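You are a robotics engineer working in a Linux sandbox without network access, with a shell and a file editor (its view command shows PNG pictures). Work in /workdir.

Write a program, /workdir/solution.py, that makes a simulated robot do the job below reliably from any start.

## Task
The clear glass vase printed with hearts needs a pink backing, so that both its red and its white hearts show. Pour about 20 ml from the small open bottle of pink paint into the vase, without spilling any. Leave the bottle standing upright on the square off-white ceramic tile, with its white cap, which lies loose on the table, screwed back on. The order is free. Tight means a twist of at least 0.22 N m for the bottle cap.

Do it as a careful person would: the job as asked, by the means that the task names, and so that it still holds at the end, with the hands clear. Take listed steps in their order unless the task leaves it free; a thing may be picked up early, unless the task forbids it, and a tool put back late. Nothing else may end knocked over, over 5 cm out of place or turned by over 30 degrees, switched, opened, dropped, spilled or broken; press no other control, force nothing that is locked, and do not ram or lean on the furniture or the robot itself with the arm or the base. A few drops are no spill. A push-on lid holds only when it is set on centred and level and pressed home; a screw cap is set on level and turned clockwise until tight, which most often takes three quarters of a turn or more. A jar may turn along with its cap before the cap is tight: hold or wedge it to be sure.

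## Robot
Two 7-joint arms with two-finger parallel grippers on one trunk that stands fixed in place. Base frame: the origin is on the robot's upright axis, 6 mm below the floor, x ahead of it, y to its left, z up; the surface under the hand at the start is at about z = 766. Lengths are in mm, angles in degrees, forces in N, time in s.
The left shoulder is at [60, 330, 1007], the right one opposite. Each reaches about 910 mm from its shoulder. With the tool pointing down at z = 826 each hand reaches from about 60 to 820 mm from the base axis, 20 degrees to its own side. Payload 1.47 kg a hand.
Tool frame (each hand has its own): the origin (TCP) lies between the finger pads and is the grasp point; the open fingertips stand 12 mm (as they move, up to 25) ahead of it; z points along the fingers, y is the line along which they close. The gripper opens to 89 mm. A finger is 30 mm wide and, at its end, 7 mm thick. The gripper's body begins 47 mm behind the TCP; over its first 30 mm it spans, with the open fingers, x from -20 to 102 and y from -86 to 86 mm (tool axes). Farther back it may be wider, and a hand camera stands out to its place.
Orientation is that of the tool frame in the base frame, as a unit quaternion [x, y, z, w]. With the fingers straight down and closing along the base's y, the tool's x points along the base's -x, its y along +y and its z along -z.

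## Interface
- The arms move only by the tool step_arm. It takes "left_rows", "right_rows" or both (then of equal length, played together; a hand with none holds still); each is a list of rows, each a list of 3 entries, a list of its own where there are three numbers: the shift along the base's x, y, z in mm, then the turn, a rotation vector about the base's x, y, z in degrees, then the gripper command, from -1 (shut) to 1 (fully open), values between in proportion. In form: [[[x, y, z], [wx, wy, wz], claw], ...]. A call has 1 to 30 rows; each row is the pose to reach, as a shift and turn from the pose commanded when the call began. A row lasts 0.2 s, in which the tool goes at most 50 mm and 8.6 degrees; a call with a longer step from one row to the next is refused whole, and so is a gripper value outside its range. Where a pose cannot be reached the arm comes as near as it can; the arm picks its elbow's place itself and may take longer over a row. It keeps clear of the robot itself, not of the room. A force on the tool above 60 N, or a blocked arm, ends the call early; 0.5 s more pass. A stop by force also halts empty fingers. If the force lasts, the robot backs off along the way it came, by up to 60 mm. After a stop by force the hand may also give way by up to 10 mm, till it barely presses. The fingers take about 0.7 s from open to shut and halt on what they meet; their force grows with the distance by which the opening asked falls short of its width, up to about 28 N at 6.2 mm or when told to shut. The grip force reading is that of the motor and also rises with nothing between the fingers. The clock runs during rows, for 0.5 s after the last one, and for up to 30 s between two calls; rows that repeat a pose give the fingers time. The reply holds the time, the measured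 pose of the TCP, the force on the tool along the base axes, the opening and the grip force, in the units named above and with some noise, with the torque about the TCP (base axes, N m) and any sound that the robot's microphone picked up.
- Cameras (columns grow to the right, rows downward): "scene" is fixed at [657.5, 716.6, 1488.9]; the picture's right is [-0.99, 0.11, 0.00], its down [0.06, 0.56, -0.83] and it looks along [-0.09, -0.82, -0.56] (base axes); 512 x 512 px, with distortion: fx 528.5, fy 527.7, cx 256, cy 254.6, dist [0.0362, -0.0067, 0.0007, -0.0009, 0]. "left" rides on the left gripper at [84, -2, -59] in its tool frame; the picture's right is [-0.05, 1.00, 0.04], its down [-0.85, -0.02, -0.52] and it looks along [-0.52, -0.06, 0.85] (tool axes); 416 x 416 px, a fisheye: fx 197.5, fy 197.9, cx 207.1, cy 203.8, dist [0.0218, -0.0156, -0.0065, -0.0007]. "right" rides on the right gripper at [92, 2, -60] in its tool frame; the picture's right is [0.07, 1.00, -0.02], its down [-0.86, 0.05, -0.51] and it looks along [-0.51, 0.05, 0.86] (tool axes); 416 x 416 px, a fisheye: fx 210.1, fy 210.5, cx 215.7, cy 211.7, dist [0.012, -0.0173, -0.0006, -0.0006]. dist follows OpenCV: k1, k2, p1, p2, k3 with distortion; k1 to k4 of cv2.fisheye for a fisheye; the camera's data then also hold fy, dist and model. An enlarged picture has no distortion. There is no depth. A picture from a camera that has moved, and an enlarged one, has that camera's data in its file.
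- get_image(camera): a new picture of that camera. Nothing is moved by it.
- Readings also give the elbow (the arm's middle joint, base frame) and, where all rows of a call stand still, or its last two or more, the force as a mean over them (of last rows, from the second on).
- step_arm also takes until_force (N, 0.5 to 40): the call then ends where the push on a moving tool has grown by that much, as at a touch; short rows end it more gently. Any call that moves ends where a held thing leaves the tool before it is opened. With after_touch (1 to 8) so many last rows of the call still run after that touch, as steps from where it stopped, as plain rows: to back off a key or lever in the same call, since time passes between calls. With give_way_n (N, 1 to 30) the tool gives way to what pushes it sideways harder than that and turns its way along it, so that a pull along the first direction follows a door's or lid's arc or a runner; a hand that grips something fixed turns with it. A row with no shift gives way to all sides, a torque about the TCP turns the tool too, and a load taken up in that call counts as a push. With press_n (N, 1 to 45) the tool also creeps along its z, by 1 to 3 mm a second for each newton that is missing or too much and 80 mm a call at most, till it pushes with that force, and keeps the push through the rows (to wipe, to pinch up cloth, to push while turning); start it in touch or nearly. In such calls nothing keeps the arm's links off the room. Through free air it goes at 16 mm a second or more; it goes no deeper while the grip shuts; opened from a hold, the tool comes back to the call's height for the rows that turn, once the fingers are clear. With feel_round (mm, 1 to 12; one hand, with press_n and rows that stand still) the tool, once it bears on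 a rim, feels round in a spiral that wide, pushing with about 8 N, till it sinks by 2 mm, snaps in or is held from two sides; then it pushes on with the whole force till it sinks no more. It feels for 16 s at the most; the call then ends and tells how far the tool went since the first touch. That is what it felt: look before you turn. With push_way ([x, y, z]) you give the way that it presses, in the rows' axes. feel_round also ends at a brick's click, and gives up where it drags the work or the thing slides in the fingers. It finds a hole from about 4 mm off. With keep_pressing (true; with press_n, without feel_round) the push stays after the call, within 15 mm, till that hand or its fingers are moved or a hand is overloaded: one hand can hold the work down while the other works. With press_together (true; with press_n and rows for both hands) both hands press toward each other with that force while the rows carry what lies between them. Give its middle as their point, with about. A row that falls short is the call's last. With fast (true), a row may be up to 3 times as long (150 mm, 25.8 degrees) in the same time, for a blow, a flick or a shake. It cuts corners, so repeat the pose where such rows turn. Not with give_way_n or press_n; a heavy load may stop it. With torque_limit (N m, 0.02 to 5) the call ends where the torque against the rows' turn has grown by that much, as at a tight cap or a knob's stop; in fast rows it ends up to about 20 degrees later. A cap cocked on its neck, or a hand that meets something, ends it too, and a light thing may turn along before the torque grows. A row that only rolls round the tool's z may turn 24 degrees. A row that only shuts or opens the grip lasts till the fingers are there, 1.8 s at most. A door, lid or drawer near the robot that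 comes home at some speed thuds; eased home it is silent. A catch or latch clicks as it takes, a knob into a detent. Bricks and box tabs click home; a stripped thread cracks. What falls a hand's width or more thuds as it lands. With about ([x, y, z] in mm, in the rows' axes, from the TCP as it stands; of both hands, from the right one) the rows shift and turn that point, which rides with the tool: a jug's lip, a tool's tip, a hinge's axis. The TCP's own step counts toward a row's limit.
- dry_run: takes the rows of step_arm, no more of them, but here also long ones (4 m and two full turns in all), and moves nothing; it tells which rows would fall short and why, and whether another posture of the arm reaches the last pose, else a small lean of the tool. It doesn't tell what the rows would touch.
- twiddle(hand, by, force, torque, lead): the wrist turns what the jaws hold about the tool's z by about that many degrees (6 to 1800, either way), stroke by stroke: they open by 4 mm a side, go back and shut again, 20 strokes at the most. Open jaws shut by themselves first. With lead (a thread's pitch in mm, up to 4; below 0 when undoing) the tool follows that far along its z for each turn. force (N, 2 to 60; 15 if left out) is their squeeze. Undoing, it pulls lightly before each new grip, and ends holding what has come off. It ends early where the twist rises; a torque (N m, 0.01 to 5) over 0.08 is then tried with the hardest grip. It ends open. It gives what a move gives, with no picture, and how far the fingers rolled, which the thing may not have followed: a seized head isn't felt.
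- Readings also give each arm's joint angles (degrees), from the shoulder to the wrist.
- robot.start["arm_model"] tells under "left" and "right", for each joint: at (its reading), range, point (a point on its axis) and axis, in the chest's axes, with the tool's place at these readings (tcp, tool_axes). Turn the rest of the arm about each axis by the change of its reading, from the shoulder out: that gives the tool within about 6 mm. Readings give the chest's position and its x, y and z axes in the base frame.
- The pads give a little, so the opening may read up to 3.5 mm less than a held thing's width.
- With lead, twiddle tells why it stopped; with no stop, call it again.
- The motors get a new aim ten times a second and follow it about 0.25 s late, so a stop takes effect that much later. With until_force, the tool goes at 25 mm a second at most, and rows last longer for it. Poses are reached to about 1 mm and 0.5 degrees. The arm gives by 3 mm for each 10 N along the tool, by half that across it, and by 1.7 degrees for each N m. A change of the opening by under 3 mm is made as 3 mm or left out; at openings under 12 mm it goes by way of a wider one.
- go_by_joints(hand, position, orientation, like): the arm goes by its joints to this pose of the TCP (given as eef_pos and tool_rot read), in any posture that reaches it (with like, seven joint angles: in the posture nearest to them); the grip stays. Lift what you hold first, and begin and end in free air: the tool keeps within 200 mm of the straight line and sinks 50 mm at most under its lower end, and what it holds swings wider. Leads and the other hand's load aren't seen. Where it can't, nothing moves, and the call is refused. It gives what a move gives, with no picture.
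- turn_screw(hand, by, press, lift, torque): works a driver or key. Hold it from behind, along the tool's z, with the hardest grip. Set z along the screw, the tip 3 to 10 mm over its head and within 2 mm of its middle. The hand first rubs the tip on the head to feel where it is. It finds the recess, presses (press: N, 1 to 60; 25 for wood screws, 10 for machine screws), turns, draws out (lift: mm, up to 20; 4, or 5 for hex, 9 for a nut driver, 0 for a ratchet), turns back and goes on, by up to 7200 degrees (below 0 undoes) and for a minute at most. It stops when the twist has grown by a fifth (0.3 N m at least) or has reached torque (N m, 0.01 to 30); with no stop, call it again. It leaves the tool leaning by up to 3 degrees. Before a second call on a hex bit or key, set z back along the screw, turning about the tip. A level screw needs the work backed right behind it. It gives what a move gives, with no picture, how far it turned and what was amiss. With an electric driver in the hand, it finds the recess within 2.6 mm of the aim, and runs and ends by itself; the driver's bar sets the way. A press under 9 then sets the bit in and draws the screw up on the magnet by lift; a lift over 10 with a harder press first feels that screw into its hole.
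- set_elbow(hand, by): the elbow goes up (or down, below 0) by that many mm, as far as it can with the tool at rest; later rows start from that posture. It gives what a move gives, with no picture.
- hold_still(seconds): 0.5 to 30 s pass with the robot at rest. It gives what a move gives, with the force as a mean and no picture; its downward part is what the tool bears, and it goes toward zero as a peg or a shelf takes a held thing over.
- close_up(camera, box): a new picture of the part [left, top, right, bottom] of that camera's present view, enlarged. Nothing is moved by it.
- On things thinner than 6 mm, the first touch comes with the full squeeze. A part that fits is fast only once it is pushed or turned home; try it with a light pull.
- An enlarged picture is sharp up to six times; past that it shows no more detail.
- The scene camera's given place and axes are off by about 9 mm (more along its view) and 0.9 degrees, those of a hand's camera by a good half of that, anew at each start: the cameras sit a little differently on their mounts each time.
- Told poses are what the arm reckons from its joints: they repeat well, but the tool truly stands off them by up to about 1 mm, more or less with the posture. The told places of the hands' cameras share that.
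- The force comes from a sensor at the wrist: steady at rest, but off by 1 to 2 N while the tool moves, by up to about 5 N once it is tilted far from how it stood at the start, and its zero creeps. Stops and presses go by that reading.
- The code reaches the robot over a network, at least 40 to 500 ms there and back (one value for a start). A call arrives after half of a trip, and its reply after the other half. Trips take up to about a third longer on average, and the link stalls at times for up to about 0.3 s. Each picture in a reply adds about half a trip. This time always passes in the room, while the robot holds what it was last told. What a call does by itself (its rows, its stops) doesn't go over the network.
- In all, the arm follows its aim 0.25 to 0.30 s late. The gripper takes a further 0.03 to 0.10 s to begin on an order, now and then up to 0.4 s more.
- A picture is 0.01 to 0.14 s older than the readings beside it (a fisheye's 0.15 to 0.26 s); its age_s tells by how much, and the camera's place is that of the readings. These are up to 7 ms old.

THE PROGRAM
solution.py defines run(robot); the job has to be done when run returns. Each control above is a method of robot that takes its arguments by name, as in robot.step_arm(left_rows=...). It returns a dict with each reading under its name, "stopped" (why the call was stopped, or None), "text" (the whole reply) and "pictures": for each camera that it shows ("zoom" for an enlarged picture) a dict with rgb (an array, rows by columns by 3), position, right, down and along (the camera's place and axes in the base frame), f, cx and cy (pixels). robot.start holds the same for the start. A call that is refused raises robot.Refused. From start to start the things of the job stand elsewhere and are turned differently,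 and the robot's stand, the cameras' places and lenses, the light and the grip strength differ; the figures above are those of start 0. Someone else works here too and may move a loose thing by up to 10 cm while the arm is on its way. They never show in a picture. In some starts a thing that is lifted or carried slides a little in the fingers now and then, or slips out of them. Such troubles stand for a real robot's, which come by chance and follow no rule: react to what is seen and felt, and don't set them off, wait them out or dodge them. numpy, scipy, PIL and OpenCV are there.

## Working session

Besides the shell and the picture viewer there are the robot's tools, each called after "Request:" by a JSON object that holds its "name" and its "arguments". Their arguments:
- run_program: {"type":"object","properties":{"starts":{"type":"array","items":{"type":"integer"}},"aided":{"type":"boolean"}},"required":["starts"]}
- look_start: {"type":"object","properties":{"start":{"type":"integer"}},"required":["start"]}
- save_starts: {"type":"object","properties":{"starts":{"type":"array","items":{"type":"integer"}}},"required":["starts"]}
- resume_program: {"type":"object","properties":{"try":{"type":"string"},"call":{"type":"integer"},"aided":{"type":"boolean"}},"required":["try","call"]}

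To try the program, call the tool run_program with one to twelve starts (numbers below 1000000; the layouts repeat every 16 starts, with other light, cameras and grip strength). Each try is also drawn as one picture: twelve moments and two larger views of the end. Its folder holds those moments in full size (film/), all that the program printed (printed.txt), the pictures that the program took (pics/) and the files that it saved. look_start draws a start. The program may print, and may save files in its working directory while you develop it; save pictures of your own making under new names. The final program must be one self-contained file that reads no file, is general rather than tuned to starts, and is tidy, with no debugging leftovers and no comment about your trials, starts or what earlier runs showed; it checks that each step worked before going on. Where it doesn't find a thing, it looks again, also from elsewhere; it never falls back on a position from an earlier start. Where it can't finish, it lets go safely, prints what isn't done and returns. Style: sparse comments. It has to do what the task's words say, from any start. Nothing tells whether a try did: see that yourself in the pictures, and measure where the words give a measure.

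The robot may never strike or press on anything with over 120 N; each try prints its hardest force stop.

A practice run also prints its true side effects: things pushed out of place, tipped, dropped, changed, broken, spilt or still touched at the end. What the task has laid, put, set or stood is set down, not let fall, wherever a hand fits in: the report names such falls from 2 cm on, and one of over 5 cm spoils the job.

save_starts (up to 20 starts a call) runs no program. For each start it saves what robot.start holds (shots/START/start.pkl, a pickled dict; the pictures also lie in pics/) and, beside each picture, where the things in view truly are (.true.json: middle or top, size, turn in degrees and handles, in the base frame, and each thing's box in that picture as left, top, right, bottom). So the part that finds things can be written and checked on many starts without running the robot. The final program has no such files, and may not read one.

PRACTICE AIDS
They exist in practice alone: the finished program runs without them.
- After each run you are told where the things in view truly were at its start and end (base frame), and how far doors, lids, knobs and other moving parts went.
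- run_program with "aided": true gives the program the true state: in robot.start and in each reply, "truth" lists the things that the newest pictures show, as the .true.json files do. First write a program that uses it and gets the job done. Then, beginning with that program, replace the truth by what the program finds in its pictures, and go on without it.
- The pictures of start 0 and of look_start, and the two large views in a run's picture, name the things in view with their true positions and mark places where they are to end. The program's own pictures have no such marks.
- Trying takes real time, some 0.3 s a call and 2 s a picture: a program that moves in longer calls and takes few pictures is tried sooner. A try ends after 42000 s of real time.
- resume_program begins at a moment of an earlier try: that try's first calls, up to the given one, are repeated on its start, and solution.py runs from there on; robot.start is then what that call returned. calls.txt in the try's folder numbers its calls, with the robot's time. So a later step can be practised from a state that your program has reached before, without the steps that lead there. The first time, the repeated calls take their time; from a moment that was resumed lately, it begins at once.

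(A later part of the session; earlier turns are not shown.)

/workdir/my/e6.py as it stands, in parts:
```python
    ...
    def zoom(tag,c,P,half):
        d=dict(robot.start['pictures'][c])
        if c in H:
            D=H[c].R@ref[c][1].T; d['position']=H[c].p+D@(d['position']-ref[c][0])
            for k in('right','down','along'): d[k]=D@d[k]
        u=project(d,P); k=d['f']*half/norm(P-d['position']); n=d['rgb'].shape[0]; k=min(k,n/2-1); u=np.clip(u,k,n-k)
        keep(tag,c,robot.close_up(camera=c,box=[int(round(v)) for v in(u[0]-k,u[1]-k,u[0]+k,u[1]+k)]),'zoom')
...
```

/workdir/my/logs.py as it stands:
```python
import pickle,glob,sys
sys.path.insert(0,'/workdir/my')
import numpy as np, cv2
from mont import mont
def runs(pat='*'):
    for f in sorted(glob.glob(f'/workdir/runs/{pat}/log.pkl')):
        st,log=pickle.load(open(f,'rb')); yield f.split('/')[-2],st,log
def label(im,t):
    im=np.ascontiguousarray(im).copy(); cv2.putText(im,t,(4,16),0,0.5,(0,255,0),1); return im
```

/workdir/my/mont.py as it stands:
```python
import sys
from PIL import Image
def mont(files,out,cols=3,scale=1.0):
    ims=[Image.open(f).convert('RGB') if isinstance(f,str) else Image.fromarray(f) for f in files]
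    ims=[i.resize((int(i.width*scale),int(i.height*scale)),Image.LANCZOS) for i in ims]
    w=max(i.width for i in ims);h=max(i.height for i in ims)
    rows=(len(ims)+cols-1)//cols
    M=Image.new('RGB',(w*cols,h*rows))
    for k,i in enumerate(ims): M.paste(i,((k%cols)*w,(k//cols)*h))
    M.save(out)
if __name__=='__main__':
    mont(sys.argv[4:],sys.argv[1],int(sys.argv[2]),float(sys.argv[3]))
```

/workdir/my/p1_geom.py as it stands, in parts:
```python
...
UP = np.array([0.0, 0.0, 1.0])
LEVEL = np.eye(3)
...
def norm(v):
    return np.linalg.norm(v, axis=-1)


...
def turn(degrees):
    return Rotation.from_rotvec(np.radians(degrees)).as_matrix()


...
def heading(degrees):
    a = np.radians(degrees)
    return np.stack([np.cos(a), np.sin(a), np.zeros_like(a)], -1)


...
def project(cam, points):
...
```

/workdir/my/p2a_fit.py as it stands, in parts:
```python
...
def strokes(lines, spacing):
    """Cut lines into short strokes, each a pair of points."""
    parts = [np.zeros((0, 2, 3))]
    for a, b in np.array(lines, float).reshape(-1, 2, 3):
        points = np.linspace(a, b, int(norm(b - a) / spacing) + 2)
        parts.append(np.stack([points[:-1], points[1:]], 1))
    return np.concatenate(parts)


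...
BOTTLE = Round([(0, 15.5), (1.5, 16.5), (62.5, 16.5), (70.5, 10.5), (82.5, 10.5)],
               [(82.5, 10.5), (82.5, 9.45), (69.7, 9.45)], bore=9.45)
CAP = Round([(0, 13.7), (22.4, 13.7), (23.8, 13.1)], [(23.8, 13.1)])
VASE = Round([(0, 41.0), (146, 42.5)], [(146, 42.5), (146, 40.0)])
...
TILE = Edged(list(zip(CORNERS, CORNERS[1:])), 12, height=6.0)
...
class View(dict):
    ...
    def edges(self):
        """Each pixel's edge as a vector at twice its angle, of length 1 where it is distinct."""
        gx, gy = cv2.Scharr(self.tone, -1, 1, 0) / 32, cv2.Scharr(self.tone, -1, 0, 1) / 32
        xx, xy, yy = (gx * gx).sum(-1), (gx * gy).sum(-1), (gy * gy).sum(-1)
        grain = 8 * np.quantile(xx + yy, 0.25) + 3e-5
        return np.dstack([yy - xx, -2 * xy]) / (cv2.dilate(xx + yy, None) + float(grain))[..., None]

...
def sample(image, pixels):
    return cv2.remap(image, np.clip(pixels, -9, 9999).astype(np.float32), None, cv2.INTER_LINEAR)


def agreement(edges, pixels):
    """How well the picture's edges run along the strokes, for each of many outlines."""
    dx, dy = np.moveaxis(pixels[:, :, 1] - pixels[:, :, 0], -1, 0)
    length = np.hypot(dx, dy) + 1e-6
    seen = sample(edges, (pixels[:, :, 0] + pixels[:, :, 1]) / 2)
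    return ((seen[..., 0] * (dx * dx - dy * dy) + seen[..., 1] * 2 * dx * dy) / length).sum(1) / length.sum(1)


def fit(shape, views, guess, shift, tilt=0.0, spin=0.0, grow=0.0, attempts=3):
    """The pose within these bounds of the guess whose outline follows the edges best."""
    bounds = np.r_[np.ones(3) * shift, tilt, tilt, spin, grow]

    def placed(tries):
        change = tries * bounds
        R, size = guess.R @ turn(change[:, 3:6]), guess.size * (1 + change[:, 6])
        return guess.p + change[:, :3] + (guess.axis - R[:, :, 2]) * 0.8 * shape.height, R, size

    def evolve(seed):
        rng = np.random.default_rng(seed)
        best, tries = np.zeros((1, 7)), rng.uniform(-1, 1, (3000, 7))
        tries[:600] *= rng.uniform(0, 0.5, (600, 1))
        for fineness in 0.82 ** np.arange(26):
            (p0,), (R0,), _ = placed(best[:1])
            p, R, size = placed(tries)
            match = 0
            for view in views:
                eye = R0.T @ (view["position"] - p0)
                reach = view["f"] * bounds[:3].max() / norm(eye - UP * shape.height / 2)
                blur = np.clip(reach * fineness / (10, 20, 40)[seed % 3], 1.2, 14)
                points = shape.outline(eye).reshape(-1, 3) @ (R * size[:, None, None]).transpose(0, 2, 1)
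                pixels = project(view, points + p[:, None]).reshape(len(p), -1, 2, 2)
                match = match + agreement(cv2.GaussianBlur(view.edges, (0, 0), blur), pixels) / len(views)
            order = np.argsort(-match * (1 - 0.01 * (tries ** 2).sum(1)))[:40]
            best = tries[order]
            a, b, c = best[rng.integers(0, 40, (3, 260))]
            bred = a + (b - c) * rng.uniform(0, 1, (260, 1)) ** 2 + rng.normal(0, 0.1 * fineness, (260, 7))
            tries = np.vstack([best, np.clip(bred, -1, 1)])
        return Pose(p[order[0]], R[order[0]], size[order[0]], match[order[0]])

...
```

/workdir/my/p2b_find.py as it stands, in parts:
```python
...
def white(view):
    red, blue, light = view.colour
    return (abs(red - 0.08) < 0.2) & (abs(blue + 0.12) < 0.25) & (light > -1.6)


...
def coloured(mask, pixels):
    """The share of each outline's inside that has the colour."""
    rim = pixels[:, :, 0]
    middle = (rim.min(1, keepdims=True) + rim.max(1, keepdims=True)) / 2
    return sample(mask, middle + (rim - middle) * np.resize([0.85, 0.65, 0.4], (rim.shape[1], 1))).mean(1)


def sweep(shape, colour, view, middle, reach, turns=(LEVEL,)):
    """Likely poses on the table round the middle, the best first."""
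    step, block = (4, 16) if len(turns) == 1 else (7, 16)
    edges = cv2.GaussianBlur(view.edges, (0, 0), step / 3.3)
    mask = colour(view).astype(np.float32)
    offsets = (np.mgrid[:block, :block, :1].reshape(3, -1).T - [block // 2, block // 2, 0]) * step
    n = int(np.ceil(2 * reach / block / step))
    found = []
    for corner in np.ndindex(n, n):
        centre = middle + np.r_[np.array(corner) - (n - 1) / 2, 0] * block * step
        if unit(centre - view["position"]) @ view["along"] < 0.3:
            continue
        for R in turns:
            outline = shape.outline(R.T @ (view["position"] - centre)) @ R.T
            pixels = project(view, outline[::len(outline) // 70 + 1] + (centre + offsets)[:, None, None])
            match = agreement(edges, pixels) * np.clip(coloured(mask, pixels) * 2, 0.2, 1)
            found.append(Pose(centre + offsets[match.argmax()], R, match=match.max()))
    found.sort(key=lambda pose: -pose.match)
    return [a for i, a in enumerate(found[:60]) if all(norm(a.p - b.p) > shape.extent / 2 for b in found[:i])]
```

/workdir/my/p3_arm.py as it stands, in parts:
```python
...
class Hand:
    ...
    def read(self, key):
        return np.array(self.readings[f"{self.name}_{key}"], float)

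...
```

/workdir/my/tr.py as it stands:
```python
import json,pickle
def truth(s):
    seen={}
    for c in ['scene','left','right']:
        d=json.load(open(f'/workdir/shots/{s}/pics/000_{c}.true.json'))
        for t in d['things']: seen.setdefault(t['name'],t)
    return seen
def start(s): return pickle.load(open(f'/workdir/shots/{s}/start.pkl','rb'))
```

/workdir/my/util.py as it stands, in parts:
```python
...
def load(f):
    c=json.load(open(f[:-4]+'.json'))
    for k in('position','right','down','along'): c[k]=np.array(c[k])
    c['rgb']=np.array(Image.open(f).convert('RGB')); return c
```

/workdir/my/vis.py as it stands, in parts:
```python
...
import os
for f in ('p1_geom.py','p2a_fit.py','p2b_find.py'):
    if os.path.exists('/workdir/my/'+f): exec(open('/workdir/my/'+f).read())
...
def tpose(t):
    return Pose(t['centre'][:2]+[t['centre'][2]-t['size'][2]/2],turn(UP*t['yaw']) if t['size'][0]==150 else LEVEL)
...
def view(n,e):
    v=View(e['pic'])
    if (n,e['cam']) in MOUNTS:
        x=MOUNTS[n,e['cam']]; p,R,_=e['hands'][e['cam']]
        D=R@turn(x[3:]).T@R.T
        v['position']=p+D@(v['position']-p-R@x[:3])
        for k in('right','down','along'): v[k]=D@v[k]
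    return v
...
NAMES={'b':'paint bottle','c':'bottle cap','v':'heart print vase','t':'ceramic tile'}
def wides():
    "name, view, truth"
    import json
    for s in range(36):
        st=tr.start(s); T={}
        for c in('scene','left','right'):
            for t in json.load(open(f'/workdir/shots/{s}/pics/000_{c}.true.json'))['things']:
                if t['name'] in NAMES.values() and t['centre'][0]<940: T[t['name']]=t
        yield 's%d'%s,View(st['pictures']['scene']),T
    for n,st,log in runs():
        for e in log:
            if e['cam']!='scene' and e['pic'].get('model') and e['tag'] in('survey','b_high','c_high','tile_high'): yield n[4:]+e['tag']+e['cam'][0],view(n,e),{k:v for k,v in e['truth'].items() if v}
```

```bash
cd /workdir/my && python - <<'EOF'
s=open('p2a_fit.py').read()
a=s.index('def agreement'); b=s.index('def fit(')
s=s[:a]+'''def agreement(edges, pixels, enough=1.0):
    """How well the picture's edges run along the strokes, up to 1, for each of many outlines."""
    dx, dy = np.moveaxis(pixels[:, :, 1] - pixels[:, :, 0], -1, 0)
    length = np.hypot(dx, dy) + 1e-6
    seen = sample(edges, (pixels[:, :, 0] + pixels[:, :, 1]) / 2)
    along = (seen[..., 0] * (dx * dx - dy * dy) + seen[..., 1] * 2 * dx * dy) / length ** 2
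    return np.average(np.clip(along / enough, -1, 1), 1, length)


'''+s[b:]
open('p2a_fit.py','w').write(s)
s=open('p2b_find.py').read()
s=s.replace("agreement(edges, pixels) * np.clip(coloured(mask, pixels) * 2, 0.2, 1)","agreement(edges, pixels, EN) * np.clip(coloured(mask, pixels) * 2, LO, 1)")
open('p2b_find.py','w').write(s)
EOF
cat > t7.py <<'EOF'
from vis import *
import vis
vis.EN,vis.LO=float(sys.argv[2]),float(sys.argv[3])
K={'b':(BOTTLE,pink),'c':(CAP,white),'v':(VASE,hearts),'t':(TILE,white)}
W=list(wides())
for k in sys.argv[1]:
    out=[]
    for n,v,T in W:
        if 'high' in n and not ((k in'bv' and 'b_high' in n) or (k=='c' and 'c_high' in n) or (k=='t' and 'tile_high' in n)): continue
        if NAMES[k] not in T: continue
        P=tpose(T[NAMES[k]])
        c=sweep(*K[k],v,np.array([680,-60,763.]),350,turn(UP*np.arange(0,90,6.)[:,None]) if k=='t' else (LEVEL,))
        hit=[i for i,a in enumerate(c) if norm((a.p-P.p)[:2])<(50 if len(n)<4 else 20)]
        other=[a for i,a in enumerate(c) if i not in hit][0]
        out.append('%s:%s(%.0f/%.0f)'%(n.replace('start','').replace('survey','S'),hit[0] if hit else'-',100*c[hit[0]].match if hit else 0,100*other.match))
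    print(k,sys.argv[2:],' '.join(out),flush=True)
EOF
(python t7.py v 0.25 1; python t7.py v 0.25 0.5) > o1.txt & python t7.py t 0.22 0.2 > o.txt; wait; cat o1.txt o.txt
```

```text
v ['0.25', '1'] s0:0(63/52) s1:0(68/38) s2:0(80/41) s3:0(72/38) s4:0(89/49) s5:0(93/41) s6:0(74/52) s7:0(87/45) s8:0(83/40) s9:0(83/38) s10:0(77/50) s11:0(62/52) s12:0(65/48) s13:0(96/48) s14:0(81/47) s15:0(79/52) s16:0(82/49) s17:0(69/50) s18:0(74/45) s19:0(84/44) s20:0(94/52) s21:0(89/43) s22:0(92/49) s23:0(66/41) s24:0(94/33) s25:0(97/42) s26:0(89/39) s27:0(85/37) s28:0(79/46) s29:0(70/32) s30:0(76/47) s31:0(78/43) s32:0(72/45) s33:0(78/43) s34:0(68/49) s35:0(83/49) 100Sl:1(63/84) 100Sr:0(66/60) 100b_highr:0(73/56) 105Sl:1(50/59) 105Sr:0(83/55) 101Sl:0(62/60) 101Sr:0(67/62) 101b_highr:1(52/53) 102Sl:0(92/63) 102Sr:0(75/58) 102b_highr:0(68/51) 103Sl:0(87/65) 103Sr:0(79/66) 103b_highr:0(64/48) 104Sl:-(0/67) 104Sr:1(73/74) 104b_highr:0(71/53) 96Sl:2(54/58) 96Sr:0(69/64) 96b_highr:0(71/55) 97Sl:0(82/63) 97Sr:0(94/71) 97b_highr:0(72/57) 98Sl:3(49/69) 98Sr:0(80/63) 98b_highr:0(73/54) 99Sl:0(78/69) 99Sr:0(94/63) 99b_highr:0(70/49)
v ['0.25', '0.5'] s0:0(63/52) s1:0(68/38) s2:0(80/41) s3:0(72/34) s4:0(89/49) s5:0(83/41) s6:0(44/29) s7:0(87/31) s8:0(83/33) s9:0(67/36) s10:0(69/50) s11:0(62/52) s12:0(65/43) s13:0(48/45) s14:0(81/32) s15:0(79/52) s16:0(82/49) s17:0(69/25) s18:0(73/45) s19:1(42/44) s20:2(47/52) s21:0(89/37) s22:0(92/37) s23:0(66/27) s24:0(94/32) s25:0(48/40) s26:0(89/34) s27:0(65/34) s28:0(79/46) s29:0(70/24) s30:1(45/46) s31:0(78/43) s32:0(72/45) s33:0(78/40) s34:0(68/49) s35:0(83/49) 100Sl:2(33/84) 100Sr:4(33/60) 100b_highr:1(36/56) 105Sl:2(33/59) 105Sr:2(41/46) 101Sl:3(35/60) 101Sr:4(33/62) 101b_highr:0(52/42) 102Sl:1(46/63) 102Sr:2(37/56) 102b_highr:1(35/36) 103Sl:1(44/65) 103Sr:2(40/66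) 103b_highr:2(32/37) 104Sl:-(0/67) 104Sr:3(36/74) 104b_highr:0(45/36) 96Sl:1(37/58) 96Sr:3(35/54) 96b_highr:0(56/39) 97Sl:1(41/63) 97Sr:1(47/71) 97b_highr:3(36/42) 98Sl:-(0/69) 98Sr:1(40/55) 98b_highr:0(73/39) 99Sl:1(39/69) 99Sr:1(47/63) 99b_highr:0(35/34)
t ['0.22', '0.2'] s0:0(81/65) s1:0(90/58) s2:0(92/65) s3:0(75/59) s4:0(91/64) s5:0(88/47) s6:0(84/47) s7:0(69/53) s8:0(92/44) s9:0(85/71) s10:0(84/47) s11:1(62/73) s12:0(70/69) s13:0(92/73) s14:0(93/51) s15:0(91/59) s16:0(90/64) s17:0(95/63) s18:0(74/57) s19:0(92/57) s20:0(91/69) s21:0(84/48) s22:0(88/56) s23:0(86/58) s24:0(86/56) s25:0(94/81) s26:0(87/59) s27:0(62/45) s28:0(94/52) s29:0(96/64) s30:0(92/52) s31:0(97/51) s32:0(85/66) s33:0(87/74) s34:0(77/58) s35:0(90/68) 100Sl:0(83/70) 100Sr:0(80/59) 100tile_highr:1(66/78) 105Sl:0(86/62) 105Sr:4(49/57) 101Sl:0(71/70) 101Sr:0(77/63) 101tile_highr:2(65/77) 102Sl:-(0/81) 102Sr:0(72/59) 102tile_highr:5(60/75) 103Sl:2(58/63) 103Sr:-(0/70) 104Sl:4(56/65) 104Sr:1(65/72) 96Sl:0(80/59) 96Sr:0(74/63) 96tile_highr:4(62/80) 97Sl:-(0/72) 97Sr:0(78/61) 97tile_highr:2(64/72) 98Sl:3(60/82) 98Sr:0(75/63) 98tile_highr:0(63/59) 99Sl:2(63/66) 99Sr:0(65/59) 99tile_highr:1(77/82)
```

```bash
cd /workdir/my && cat > t8.py <<'EOF'
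from vis import *
hs=np.r_[0:20:2,140:150:1]; rs=np.arange(34,45,.5); A=np.zeros((len(hs),len(rs))); k=0
an=np.arange(0,360,6.); arcs=np.stack([heading(an-3),heading(an+3)],1)
for n,st,log in runs():
    for e in log:
        if e['tag'] in('survey_vase','s1') or (e['tag'],e['cam'])==('hover_vase','left'):
            v=view(n,e); T=tpose(e['truth'][NAMES['v']]); f=fit(VASE,[v],T,[35,35,0] if e['cam']=='scene' else [10,10,0],grow=.02,attempts=1)
            E=cv2.GaussianBlur(v.edges,(0,0),1.2); k+=1
            A+=agreement(E,project(v,np.array([f.p+f.size*(arcs*r+UP*h) for h in hs for r in rs]))).reshape(A.shape)
print('   ',(rs*10).astype(int))
for h,a in zip(hs,A): print('%3d '%h,' '.join('%3d'%(x/k*100) for x in a))
EOF
python t8.py; python - <<'EOF'
import sys; sys.path.insert(0,'/workdir/my')
from tr import *
import numpy as np
for s in range(16):
    T=truth(s); b=[t for n,t in T.items() if 'bowl' in n]
    print(s,[T[n]['centre'][:2] for n in('paint bottle','heart print vase','ceramic tile')],[(t['name'],t['centre'][:2],t['size']) for t in b])
print([(n,t['centre'],t['size']) for n,t in truth(6).items()])
EOF
```

```text
    [340 345 350 355 360 365 370 375 380 385 390 395 400 405 410 415 420 425 430 435 440 445]
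  0   13  14  15  16  16  17  17  18  18  19  20  21  22  22  22  21  19  18  16  14  13  11
  2   13  14  15  16  16  16  17  17  18  19  20  21  22  23  23  24  23  22  19  17  15  13
  4   13  13  14  15  15  15  16  16  17  18  19  21  22  24  25  25  25  24  22  21  19  18
  6   11  11  11  12  13  14  15  16  18  19  20  21  22  23  24  25  26  26  26  25  23  21
  8    8   8   9  10  11  13  15  17  19  21  22  23  24  25  25  26  26  27  27  27  26  23
 10    6   7   8   9  10  12  14  17  19  21  22  24  26  27  28  28  28  27  26  25  23  21
 12    6   7   8   9  10  12  14  16  19  21  23  24  26  27  28  29  29  27  25  23  21  19
 14    7   8   8   9  11  12  14  16  18  20  21  23  24  24  25  25  25  25  23  22  20  18
 16    9   9  10  11  12  14  15  16  17  18  19  20  20  21  21  21  22  21  21  20  19  18
 18   10  11  12  13  14  14  15  15  15  16  16  16  17  17  18  18  18  19  19  18  17  16
140    5   5   6   6   7   8   9  10  12  13  13  14  14  14  15  15  15  15  14  14  13  12
141    4   5   5   6   6   7   8  10  11  13  14  16  17  18  19  20  21  20  19  17  15  14
142    3   3   4   5   5   6   7   8  10  12  15  18  21  23  24  25  26  26  24  21  18  15
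143    1   2   2   3   4   5   6   7   9  12  16  20  25  28  30  31  31  30  28  24  20  16
144    0   0   1   2   2   4   5   7  10  13  17  23  28  31  33  35  35  34  31  27  22  18
145    0   0   0   1   2   4   6   8  11  14  18  23  29  34  36  37  37  36  32  28  23  18
146    0   1   1   2   3   5   7   9  12  14  18  23  30  35  36  37  39  37  32  26  22  17
147    2   2   3   4   5   7  10  12  14  15  17  20  27  33  35  37  38  35  29  23  19  16
148    3   4   6   7   8  10  12  14  15  15  16  20  25  29  32  34  34  30  25  19  16  13
149    5   7   8   9  11  12  14  14  15  16  17  20  23  26  28  28  26  23  20  16  14  12
0 [[648.0, -239.0], [894.0, -250.0], [570.0, 128.0]] []
1 [[720.0, -84.0], [816.0, -155.0], [542.0, -43.0]] []
2 [[522.0, -279.0], [909.0, -197.0], [659.0, -108.0]] []
3 [[625.0, -165.0], [805.0, -98.0], [598.0, 48.0]] []
4 [[794.0, -160.0], [903.0, -166.0], [549.0, 164.0]] []
5 [[611.0, -249.0], [897.0, -347.0], [659.0, -114.0]] []
6 [[665.0, -43.0], [812.0, 54.0], [536.0, -11.0]] []
7 [[575.0, -222.0], [681.0, -49.0], [512.0, 51.0]] []
8 [[689.0, -251.0], [851.0, -256.0], [608.0, -9.0]] []
9 [[715.0, 37.0], [902.0, -82.0], [523.0, 122.0]] []
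10 [[767.0, -179.0], [658.0, -31.0], [506.0, -10.0]] []
11 [[678.0, -253.0], [728.0, 27.0], [695.0, -119.0]] []
12 [[537.0, 11.0], [894.0, 32.0], [688.0, -26.0]] []
13 [[655.0, -160.0], [821.0, -106.0], [552.0, 87.0]] []
14 [[641.0, -275.0], [861.0, -295.0], [562.0, -55.0]] []
15 [[704.0, -290.0], [865.0, -349.0], [750.0, -137.0]] []
[('paint bottle', [665.0, -43.0, 809.0], [33.0, 33.0, 83.0]), ('heart print vase', [812.0, 54.0, 840.0], [85.0, 85.0, 146.0]), ('ceramic tile', [536.0, -11.0, 770.0], [150.0, 150.0, 6.0]), ('bottle cap', [500.0, -146.0, 779.0], [27.0, 27.0, 24.0]), ('string art plaque', [655.0, -358.0, 930.0], [149.0, 160.0, 17.0])]
```

```bash
cd /workdir/my && mkdir -p old && cp p1_geom.py p2a_fit.py p2b_find.py p3_arm.py vis.py old/ && rm p2a_fit.py p2b_find.py && cat > p1_geom.py <<'EOF'
"""Pour 20 ml of pink paint into the vase, cap the bottle and stand it on the tile."""
from dataclasses import dataclass, field, replace
from functools import cached_property

import cv2
import numpy as np
from scipy.optimize import brentq, least_squares
from scipy.spatial.transform import Rotation

UP = np.array([0.0, 0.0, 1.0])
LEVEL = np.eye(3)


class Trouble(Exception):
    """A step did not work."""


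# ---------------------------------------------------------------- geometry

def norm(v):
    return np.linalg.norm(v, axis=-1)


def unit(v):
    v = np.asarray(v, float)
    return v / (norm(v)[..., None] + 1e-12)


def turn(degrees):
    return Rotation.from_rotvec(np.radians(degrees)).as_matrix()


def turn_of(matrix):
    return np.degrees(Rotation.from_matrix(matrix).as_rotvec())


def heading(degrees):
    a = np.radians(degrees)
    return np.stack([np.cos(a), np.sin(a), np.zeros_like(a)], -1)


def bearing(v):
    return np.degrees(np.arctan2(v[1], v[0]))


def angle(a, b=UP):
    return np.degrees(np.arccos(np.clip(a @ b, -1, 1)))


def swivel(a, b=UP):
    """The least turn that takes direction a to b."""
    return turn(unit(np.cross(a, b)) * angle(a, b))


def tool(yaw, dip):
    """Tool axes: fingers toward yaw and dip below level, closing level, camera on top."""
    c, s = np.cos(np.radians(dip)), np.sin(np.radians(dip))
    x, z = s * heading(yaw) + c * UP, c * heading(yaw) - s * UP
    return np.column_stack([x, np.cross(z, x), z])


@dataclass
class Pose:
    """Place and axes; of a thing, its foot, with its size against the usual and how well it was seen."""
    p: np.ndarray = field(default_factory=lambda: np.zeros(3))
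    R: np.ndarray = field(default_factory=lambda: LEVEL)
    size: float = 1.0
    match: float = 0.0

    def __matmul__(self, other):
        return replace(other, p=self.p + self.R @ other.p, R=self.R @ other.R)

    @property
    def inverse(self):
        return Pose(-self.R.T @ self.p, self.R.T)

    @property
    def axis(self):
        return self.R[:, 2]

    def at(self, height):
        return self.p + self.axis * height * self.size
EOF
cat > p2_vision.py <<'EOF'


# ---------------------------------------------------------------- shapes

def strokes(lines, spacing):
    """Cut lines into short strokes, each a pair of points."""
    parts = []
    for a, b in np.array(lines, float).reshape(-1, 2, 3):
        points = np.linspace(a, b, int(norm(b - a) / spacing) + 2)
        parts.append(np.stack([points[:-1], points[1:]], 1))
    return np.concatenate(parts)


def pink(red, blue, light):
    return (red > 0.25) & (red < 1.0) & (blue > -0.14)


def pale(red, blue, light):
    return (abs(red - 0.08) < 0.22) & (abs(blue + 0.12) < 0.28) & (light > -1.9)


class Edged:
    """A shape of straight edges."""

    def __init__(self, name, lines, spacing, height=0.0, colour=None):
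        self.name, self.height, self.colour = name, height, colour
        self.strokes = strokes(lines, spacing)
        self.extent = norm(self.strokes).max()
        self.spins = np.arange(0, 90, 6.0)

    def outline(self, eye):
        return self.strokes


class Round:
    """A body of revolution: its profile and the rings that show on it, as (height, radius)."""

    def __init__(self, name, profile, rings, bore=0.0, colour=None):
        self.name, self.rings, self.bore, self.colour = name, rings, bore, colour
        self.h, self.r = np.array([(0, 0), *profile, (profile[-1][0], 0)], float).T
        self.height, self.radius = self.h[-1], self.r.max()
        self.extent = np.hypot(self.height / 2, self.radius)
        self.spins = np.zeros(1)

    def outline(self, eye):
        angles = np.arange(0, 360, 9.0)
        arcs = heading(bearing(eye) + angles[:, None] + [-4.5, 4.5])
        dh, dr = np.diff(self.h), np.diff(self.r)
        across, offset = dh * norm(eye[:2]), dh * self.r[1:] + dr * (eye[2] - self.h[1:])
        facing = np.outer(across, np.cos(np.radians(angles))) > offset[:, None]
        parts = [arcs * r + UP * h for h, r in self.rings]
        for h, r, below, above in zip(self.h[1:], self.r[1:], facing, facing[1:]):
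            if (h, r) not in self.rings:
                parts.append(arcs[below != above] * r + UP * h)
        for i in np.flatnonzero(abs(offset) < across):
            for side in (-1, 1):
                out = heading(bearing(eye) + side * np.degrees(np.arccos(offset[i] / across[i])))
                parts.append(strokes([out * self.r[k] + UP * self.h[k] for k in (i, i + 1)], self.height / 16))
        parts = np.concatenate(parts)
        return parts[self.shows(parts.mean(1), eye)] if self.colour else parts

    def shows(self, points, eye):
        rays = points + unit(eye - points) * np.linspace(0.05, 2, 24)[:, None, None] * self.extent
        inside = norm(rays[..., :2]) < np.interp(rays[..., 2], self.h[1:-1], self.r[1:-1], 0, 0) - 0.2
        at_top = points + (eye - points) * (self.height - points[:, 2:]) / (eye[2] - points[:, 2:] + 1e-9)
        return ~inside.any(0) | (norm(at_top[:, :2]) < self.bore) & (points[:, 2] > 0.8 * self.height)


BODY = [(0, 15.5), (1.5, 16.5), (62.5, 16.5), (70.5, 10.5)]
BOTTLE = Round("paint bottle", BODY + [(82.5, 10.5)], [(82.5, 10.5), (82.5, 9.45), (69.7, 9.45)], 9.45, pink)
CAP = Round("cap", [(0, 13.7), (22.4, 13.7), (23.8, 13.1)], [(23.8, 13.1)], colour=pale)
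CAPPED = Round("capped bottle", BODY + [(71, 13.7), (93.4, 13.7), (94.8, 13.1)],
               [(71, 13.7), (94.8, 13.1)], colour=lambda *colour: pink(*colour) | pale(*colour))
VASE = Round("vase", [(0, 40.5), (4, 41.5), (146, 42.3)], [(146, 42.3), (146, 40.6), (11, 41.3)])
TILE = Edged("tile", heading(np.add.outer([0.0, 90, 180, 270], [-45, 45])) * 106 + UP * 5, 12, 6.0, pale)
FINGERS = Edged("fingers", [np.multiply(line, [1, side, 1]) for side in (-1, 1) for line in (
    [(-11, 44.4, 10.3), (11, 44.4, 10.3)], [(-14.7, 44.4, -26), (-14.7, 44.4, 7)],
    [(9.4, 55.7, 0), (9.4, 55.7, 7)], [(9.4, 56.95, -26), (9.4, 56.95, -5)],
    [(13.3, 47, 11.6), (13.3, 50.5, 11.6)])], 2)


# ---------------------------------------------------------------- pictures

class View:
    def __init__(self, picture, correction, white):
        self.lens, self.rgb, self.white = picture, picture["rgb"], white
        axes = np.column_stack([picture[key] for key in ("right", "down", "along")])
        self.pose = correction @ Pose(np.array(picture["position"], float), axes)

    def project(self, points):
        lens, q = self.lens, (points - self.pose.p) @ self.pose.R
        if lens.get("model") == "fisheye":
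            r = np.hypot(q[..., 0], q[..., 1]) + 1e-9
            t = np.arctan2(r, q[..., 2])
            k = t * np.polyval([*lens["dist"][::-1], 1], np.minimum(t, 1.4) ** 2) / r
        else:
            k = 1 / np.maximum(q[..., 2], 1.0)
            if lens.get("model"):
                k = k * np.polyval([*lens["dist"][1::-1], 1], np.minimum(norm(q[..., :2]) * k, 1.2) ** 2)
        return q[..., :2] * k[..., None] * [lens["f"], lens.get("fy", lens["f"])] + [lens["cx"], lens["cy"]]

    @cached_property
    def tone(self):
        return cv2.GaussianBlur(np.log(self.rgb.astype(np.float32) + 12), (0, 0), 0.8)

    @cached_property
    def edges(self):
        """Each pixel's edge as a vector at twice its angle, of length 1 where it is distinct."""
        gx, gy = cv2.Scharr(self.tone, -1, 1, 0) / 32, cv2.Scharr(self.tone, -1, 0, 1) / 32
        xx, xy, yy = (gx * gx).sum(-1), (gx * gy).sum(-1), (gy * gy).sum(-1)
        grain = 8 * float(np.quantile(xx + yy, 0.25)) + 3e-5
        return np.dstack([yy - xx, -2 * xy]) / (cv2.dilate(xx + yy, None) + grain)[..., None]

    @property
    def colour(self):
        """Logarithms of red to green, blue to green and brightness, against the work top's white."""
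        colour = self.tone[..., [0, 2, 1]] - self.tone[..., [1]] * np.float32([1, 1, 0])
        return np.moveaxis(colour - self.white, -1, 0)

    def balance(self):
        colour = self.colour[:, self.rgb.max(-1) < 250]
        self.white = self.white + np.median(colour[:, colour[2] >= np.quantile(colour[2], 0.7)], 1)

    def mask(self, shape):
        return np.float32(shape.colour(*self.colour) if shape.colour else np.ones(self.rgb.shape[:2]))

    def outline(self, shape, pose):
        return self.project(shape.outline((pose.inverse @ self.pose).p) @ pose.R.T * pose.size + pose.p)[None]


def sample(image, pixels):
    return cv2.remap(image, np.clip(pixels, -9, 9999).astype(np.float32), None, cv2.INTER_LINEAR)


def blurred(image, sigma):
    return cv2.GaussianBlur(image, (0, 0), sigma)


def agreement(edges, pixels, enough):
    """How well the picture's edges run along the strokes, up to 1, for each of many outlines."""
    dx, dy = np.moveaxis(pixels[:, :, 1] - pixels[:, :, 0], -1, 0)
    length = np.hypot(dx, dy) + 1e-6
    seen = sample(edges, (pixels[:, :, 0] + pixels[:, :, 1]) / 2)
    along = (seen[..., 0] * (dx * dx - dy * dy) + seen[..., 1] * 2 * dx * dy) / length ** 2
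    return np.average(np.clip(along / enough, -1, 1), 1, length)


def coloured(mask, pixels):
    """1 for each outline whose inside has the colour, down to 0.2 for one without it."""
    rim = pixels[:, :, 0]
    middle = (rim.min(1, keepdims=True) + rim.max(1, keepdims=True)) / 2
    inside = middle + (rim - middle) * np.resize([0.85, 0.65, 0.4], (rim.shape[1], 1))
    return np.clip(sample(mask, inside).mean(1) * 2.5, 0.2, 1)


def sweep(shape, view, middle, reach):
    """Likely poses on the table round the middle, the best first."""
    step = 4 if len(shape.spins) == 1 else 7
    edges, mask = blurred(view.edges, step / 3.3), view.mask(shape)
    block = (np.mgrid[:16, :16, :1].reshape(3, -1).T - [8, 8, 0]) * step
    n = int(np.ceil(reach / 8 / step))
    found = []
    for index in np.ndindex(n, n):
        centre = middle + np.r_[np.array(index) - (n - 1) / 2, 0] * 16 * step
        for R in turn(np.outer(shape.spins, UP)):
            outline = shape.outline(R.T @ (view.pose.p - centre)) @ R.T
            pixels = view.project(outline[::len(outline) // 70 + 1] + (centre + block)[:, None, None])
            match = agreement(edges, pixels, 0.25) * coloured(mask, pixels)
            found.append(Pose(centre + block[match.argmax()], R, match=match.max()))
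    found = sorted((pose for pose in found if pose.match > 0.35), key=lambda pose: -pose.match)[:60]
    return [a for i, a in enumerate(found) if all(norm(a.p - b.p) > shape.extent / 2 for b in found[:i])]


def fit(shape, views, guess, shift, tilt=0.0, spin=0.0, grow=0.0, attempts=3):
    """The pose within these bounds of the guess whose outline follows the edges best."""
    bounds = np.r_[np.ones(3) * shift, tilt, tilt, spin, grow]

    def placed(tries):
        change = tries * bounds
        R, size = guess.R @ turn(change[:, 3:6]), guess.size * (1 + change[:, 6])
        return guess.p + change[:, :3] + (guess.axis - R[:, :, 2]) * 0.8 * shape.height, R, size

    def evolve(seed):
        rng = np.random.default_rng(seed)
        tries = rng.uniform(-1, 1, (3000, 7))
        tries[:600] *= np.linspace(0, 0.5, 600)[:, None]
        pose = guess
        for coarse in 0.82 ** np.arange(26):
            p, R, size = placed(tries)
            match = 0
            for view in views:
                eye = (pose.inverse @ view.pose).p
                reach = view.lens["f"] * bounds[:3].max() / norm(eye - UP * shape.height / 2)
                blur = np.clip(reach * coarse / (40, 20, 10)[seed % 3], 1.2, 14)
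                points = shape.outline(eye).reshape(-1, 3) @ (R * size[:, None, None]).transpose(0, 2, 1)
                pixels = view.project(points + p[:, None]).reshape(len(p), -1, 2, 2)
                match = match + agreement(blurred(view.edges, blur), pixels, 0.5 / blur if coarse > 0.1 else 1)
            order = np.argsort(-match * (1 - 0.01 * (tries ** 2).sum(1)))[:40]
            pose = Pose(p[order[0]], R[order[0]], size[order[0]], match[order[0]])
            a, b, c = tries[rng.choice(order, (3, 260))]
            bred = a + (b - c) * rng.uniform(0, 1, (260, 1)) ** 2 + rng.normal(0, 0.1 * coarse, (260, 7))
            tries = np.vstack([tries[order], np.clip(bred, -1, 1)])
        return pose

    best = max(map(evolve, range(attempts)), key=lambda pose: pose.match)
    best.match = sum(agreement(blurred(view.edges, 1.2), view.outline(shape, best), 0.25)[0] for view in views)
    return best


class Eye:
    """A camera, fixed or riding on a hand."""

    def __init__(self, robot, name, carrier=Pose):
        self.robot, self.name, self.carrier = robot, name, carrier
        self.mount_error, self.white = Pose(), np.float32(0)
        self.whole = self.place = None

    def view(self, picture):
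        return View(picture, self.carrier() @ self.mount_error.inverse @ self.carrier().inverse, self.white)

    def look(self):
        return self.view(self.robot.get_image(camera=self.name)["pictures"][self.name])

    def adapt(self):
        self.whole = self.look()
        self.whole.balance()
        self.white, self.place = self.whole.white, self.carrier().inverse @ self.whole.pose

    def look_at(self, point, radius):
        """A picture just large enough for this ball, or None where it is out of view."""
        self.whole.pose = camera = self.carrier() @ self.place
        rim = point + heading(np.arange(0, 360, 30.0)) @ swivel(unit(point - camera.p)) * radius
        size, middle = len(self.whole.rgb), self.whole.project(point)
        half = max(np.ptp(self.whole.project(rim), axis=0).max() / 2, size / 14)
        if abs(middle - size / 2).max() > size / 2 + half / 2:
            return None
        if half > 0.4 * size:
            return self.look()
        middle = np.clip(middle, half, size - half)
        box = [int(edge) for edge in (*(middle - half), *(middle + half))]
        return self.view(self.robot.close_up(camera=self.name, box=box)["pictures"]["zoom"])

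    def calibrate(self):
        """Find how the camera sits on its hand from where the open fingers appear."""
        self.adapt()
        hand = self.carrier()
        views = [self.look_at(hand.p + hand.R @ [0, y, -5], 33) for y in (-47, 47)]
        fingers = fit(FINGERS, views, fit(FINGERS, views, hand, 22, attempts=6), 4, tilt=2, spin=2)
        if fingers.match > 0.75:
            self.mount_error = hand.inverse @ fingers
            self.place = self.mount_error.inverse @ self.place
        return fingers.match > 0.75

    def measure(self, shape, guess, doubt, least=0.72):
        """The pose of a thing that stands near the guess, or None."""
        view = self.look_at(guess.at(shape.height / 2), shape.extent + 0.7 * doubt + 3)
        if view is None:
            return None
        pose = fit(shape, [view], replace(guess, size=1.0), [doubt, doubt, 0],
                   spin=8 * (len(shape.spins) > 1), grow=0.08)
        pose.match *= coloured(view.mask(shape), view.outline(shape, pose))[0]
        return pose if pose.match > least else None

    def search(self, shape, middle, reach):
        view = self.look_at(middle + UP * shape.height / 2, reach + shape.extent)
        guesses = sweep(shape, view, middle, reach)[:4] if view else []
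        return next(filter(None, (self.measure(shape, guess, 14) for guess in guesses)), None)
EOF
cat > vis.py <<'EOF'
import sys,time; sys.path.insert(0,'/workdir/my')
from logs import *
import os,tr
for f in ('p1_geom.py','p2_vision.py'): exec(open('/workdir/my/'+f).read())
np.set_printoptions(precision=1,suppress=True,linewidth=170)
def draw(shape,view,pose,im=None,col=(0,255,0),g=0.7):
    if im is None: im=(255*(view.rgb/255.)**g).astype(np.uint8)
    for a,b in np.clip(view.outline(shape,pose)[0],-3000,3000):
        m=a+(b-a)*.3; n=a+(b-a)*.7
        cv2.line(im,tuple(int(v) for v in np.round(m*16)),tuple(int(v) for v in np.round(n*16)),col,1,cv2.LINE_AA,4)
    return im
def tpose(t):
    return Pose(np.array(t['centre'][:2]+[t['centre'][2]-t['size'][2]/2]),turn(UP*t['yaw']) if t['size'][0]==150 else LEVEL)
MOUNTS=pickle.load(open('/workdir/my/mounts.pkl','rb'))
NAMES={'b':'paint bottle','k':'paint bottle','c':'bottle cap','v':'heart print vase','t':'ceramic tile'}
SH={'b':BOTTLE,'k':CAPPED,'c':CAP,'v':VASE,'t':TILE}
def view(n,e,log=None):
    C=Pose(); w=np.float32(0)
    if (n,e['cam']) in MOUNTS:
        x=MOUNTS[n,e['cam']]; H=Pose(*e['hands'][e['cam']][:2]); C=H@Pose(x[:3],turn(x[3:])).inverse@H.inverse
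    if log:
        v=View([k for k in log if k['tag']=='survey' and k['cam']==e['cam']][0]['pic'],C,w); v.balance(); w=v.white
    return View(e['pic'],C,w)
EOF
cat > t3.py <<'EOF'
from vis import *
L=list(runs('01[01]*'))
def test(tag,cam,name,wrong=False,**kw):
    shape=SH[name]; N=NAMES[name]; rng=np.random.default_rng(1); out=[]; ims=[]
    for n,st,log in L:
        for e in [e for e in log if e['tag']==tag and e['cam']==cam and e['truth'][N]][:1]:
            v=view(n,e,log); T=tpose(e['truth'][N]); g=Pose(T.p+rng.uniform(-.8,.8,3)*kw['shift']*(cam!='scene'),T.R)
            if 'tilt' in kw:
                R=turn(rng.uniform(-.6,.6,3)*kw['tilt']); g=Pose(g.p+(UP-R[:,2])*.8*shape.height,R)
            if wrong: g.p=T.p+heading(rng.uniform(0,360))*kw['shift'][0]*1.9
            f=fit(shape,[v],g,**kw); E=norm(f.at(shape.height/2)-T.at(shape.height/2))
            out.append('%.1f:%.0f/%.0f'%(E,100*f.match,100*coloured(v.mask(shape),v.outline(shape,f))[0])); ims.append(draw(shape,v,f))
    print(tag,cam,name,'WRONG'*wrong,' '.join(out),flush=True); return ims
if sys.argv[1]=='0':
  for w in(0,1):
    for a in (('s0','scene','b'),('s1','scene','v'),('s2','scene','c'),('b_high_z','right','b'),('c_high_z','right','c'),('hover_vase','left','v'),('survey_vase','left','v')): test(*a,w,shift=[14,14,0] if w else [35,35,0],grow=.08)
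    test('s3','scene','t',w,shift=[35,35,0],grow=.08,spin=8)
else:
    for a in (('b_held','right','b'),('l_held','left','b'),('c_held','right','c'),('hand_side','left','b'),('mouth','right','b'),('capped','left','k'),('capped','right','k'),('top_held','right','k'),('capped','left','c'),('capped','right','c'),('capped','left','b')): test(*a,shift=18,tilt=15)
EOF
python t3.py 0 > o.txt & python t3.py 1; wait; cat o.txt
```

```text
b_held right b  0.9:84/100 0.7:92/100 0.5:95/100 0.7:90/100 0.7:93/100 1.3:91/100 1.0:88/100 0.6:88/100 0.4:91/100
l_held left b  1.4:73/100 1.9:85/100 0.8:78/100 1.1:82/100 1.4:75/100 0.9:70/100 0.9:76/100
c_held right c  1.4:93/100 0.9:99/100 2.0:95/100 0.7:81/100 0.4:89/100 0.9:93/100 3.3:89/100
hand_side left b  1.3:69/100 2.6:58/100 1.0:54/100 2.5:62/100 1.8:61/100 1.7:61/100 1.2:59/100
mouth right b  2.5:73/100 2.7:67/100 1.8:67/100 2.4:60/100 2.2:53/100 1.8:62/100 1.9:63/100
capped left k  24.3:35/100 2.6:73/100 1.1:83/100 1.2:65/100 1.6:64/100 22.8:47/100 1.4:52/100
capped right k  1.7:81/100 0.7:80/100 0.6:78/100 0.7:80/100 1.0:74/100 0.9:78/100 1.1:80/100
top_held right k  0.8:86/100 0.5:94/100 1.4:96/100 1.3:91/100 0.8:83/100 1.0:91/100 0.3:90/100
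capped left c  27.6:53/40 23.6:74/100 1.3:95/100 26.0:64/100 1.6:78/100 21.5:68/100 24.5:63/100
capped right c  1.1:98/100 0.9:98/100 0.9:99/100 1.2:99/100 1.1:99/100 0.6:96/100 0.6:97/100
capped left b  20.7:37/100 15.0:69/62 12.8:59/44 13.7:54/44 12.5:45/46 27.1:49/53 23.3:41/100
s0 scene b  11.5:84/100 22.1:87/100 7.1:88/100 30.4:77/100 5.6:94/100 18.2:85/100 21.3:87/100 12.1:92/100 3.3:91/100 10.9:81/100
s1 scene v  9.6:93/100 28.9:80/100 6.7:87/100 27.8:88/100 6.2:95/100 13.3:93/100 21.4:87/100 9.9:95/100 3.0:87/100 8.5:96/100
s2 scene c  21.8:93/100 6.5:98/100 21.7:95/100 17.3:99/100 12.2:97/100
b_high_z right b  1.9:96/100 1.9:100/100 1.5:99/100 1.1:98/100 1.9:96/100 1.0:98/100 1.3:95/100 0.4:96/100 1.0:100/100
c_high_z right c  1.8:100/100 2.1:100/100 2.1:100/100 2.1:100/100 0.9:98/100 0.9:100/100 1.7:100/100
hover_vase left v  1.2:87/100 6.3:91/100 1.5:90/100 5.0:87/100 1.2:88/100 0.9:90/100 0.7:86/100
survey_vase left v  1.5:84/100 3.7:88/100 8.7:89/100 1.8:95/100 2.2:83/100 10.3:85/100 7.3:87/100 3.1:92/100 1.1:87/100 0.9:93/100
s3 scene t  18.9:100/100 19.3:94/100 4.5:86/100 30.1:100/100 7.2:100/100 20.1:99/100 20.8:98/100 13.6:97/100 2.9:100/100 16.6:98/100
s0 scene b WRONG 12.6:60/100 12.7:27/100 30.1:23/20 30.4:77/100 21.4:27/100 26.0:15/20 39.8:29/20 21.1:23/20 43.7:20/20 11.2:80/100
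s1 scene v WRONG 12.5:65/100 10.8:25/100 18.7:25/100 27.8:88/100 14.9:60/100 15.4:16/100 21.1:85/100 12.3:14/100 10.0:29/100 10.9:83/100
s2 scene c WRONG 13.1:38/100 22.6:30/20 20.8:17/30 17.3:99/100 19.6:40/100
b_high_z right b WRONG 34.9:23/20 29.4:21/20 33.6:24/20 26.3:14/20 35.8:18/20 31.0:31/20 28.8:10/20 7.6:40/100 37.3:30/20
c_high_z right c WRONG 38.1:32/100 10.5:22/100 14.0:30/100 11.8:26/100 27.4:21/41 12.9:33/100 26.3:29/20
hover_vase left v WRONG 13.2:57/100 16.2:53/100 14.4:40/100 18.2:29/100 13.6:43/100 21.6:47/100 15.6:49/100
survey_vase left v WRONG 18.0:42/100 9.4:36/100 15.1:26/100 27.5:32/100 18.4:28/100 21.5:45/100 13.7:37/100 7.1:47/100 21.9:58/100 11.3:33/100
s3 scene t WRONG 28.8:66/100 32.8:48/100 33.9:39/100 30.1:100/100 38.5:43/100 38.1:31/100 32.2:47/100 23.5:40/100 24.1:42/100 26.7:53/100
```

```bash
cd /workdir/my && cat > t9.py <<'EOF'
from vis import *
def kept(tilt,head=4,wall=1.05):
    h,x=np.mgrid[1.75:82.5:0.5,-16:16:0.1]
    r=np.interp(h,BOTTLE.h[1:-1],BOTTLE.r[1:-1])-wall
    c,s=np.cos(np.radians(tilt)),np.sin(np.radians(tilt))
    below=h*c-x*s<max(82.5*c,69.7*c)-9.45*s+head
    return (2*np.sqrt(np.maximum(r*r-x*x,0))*below).sum()*.05/1000
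th=[50,55,60,65,70,74,78,80,82,84,86,88,90,92,94,96,100,105,110,115]
print(th)
for head in(0,2,3,4,5): print(head,np.array([kept(t,head) for t in th]))
EOF
python t9.py; python - <<'EOF'
import sys; sys.path.insert(0,'/workdir/my')
import glob
from mont import mont
fs=sorted(glob.glob('/workdir/runs/009_start3/pics/*zoom.png'))
g=[fs[2+4*i:6+4*i] for i in range(14)]
mont([g[i][1] for i in (2,3,4,5,6,7,8,13)]+[g[i][2] for i in (2,3,5,8)],'/workdir/my/a.png',4,0.95)
EOF
```

```text
[50, 55, 60, 65, 70, 74, 78, 80, 82, 84, 86, 88, 90, 92, 94, 96, 100, 105, 110, 115]
0 [48.7 47.2 45.2 42.3 38.1 32.8 26.2 22.7 19.2 15.8 12.5  9.4  6.6  4.7  3.1  2.   1.1  0.7  0.6  0.6]
2 [50.1 48.8 47.2 44.8 41.3 36.8 30.5 27.1 23.6 20.1 16.6 13.3 10.2  8.1  6.2  4.6  2.8  2.   1.6  1.5]
3 [50.7 49.6 48.1 45.9 42.7 38.7 32.7 29.3 25.8 22.3 18.8 15.4 12.2 10.   8.   6.2  3.9  2.8  2.3  2.1]
4 [51.2 50.3 48.9 47.  44.1 40.5 34.9 31.5 28.1 24.6 21.  17.6 14.3 12.   9.9  8.   5.2  3.7  3.1  2.8]
5 [51.7 50.9 49.7 48.  45.4 42.2 37.  33.7 30.3 26.8 23.3 19.8 16.4 14.1 12.   9.9  6.7  4.8  4.   3.6]
```

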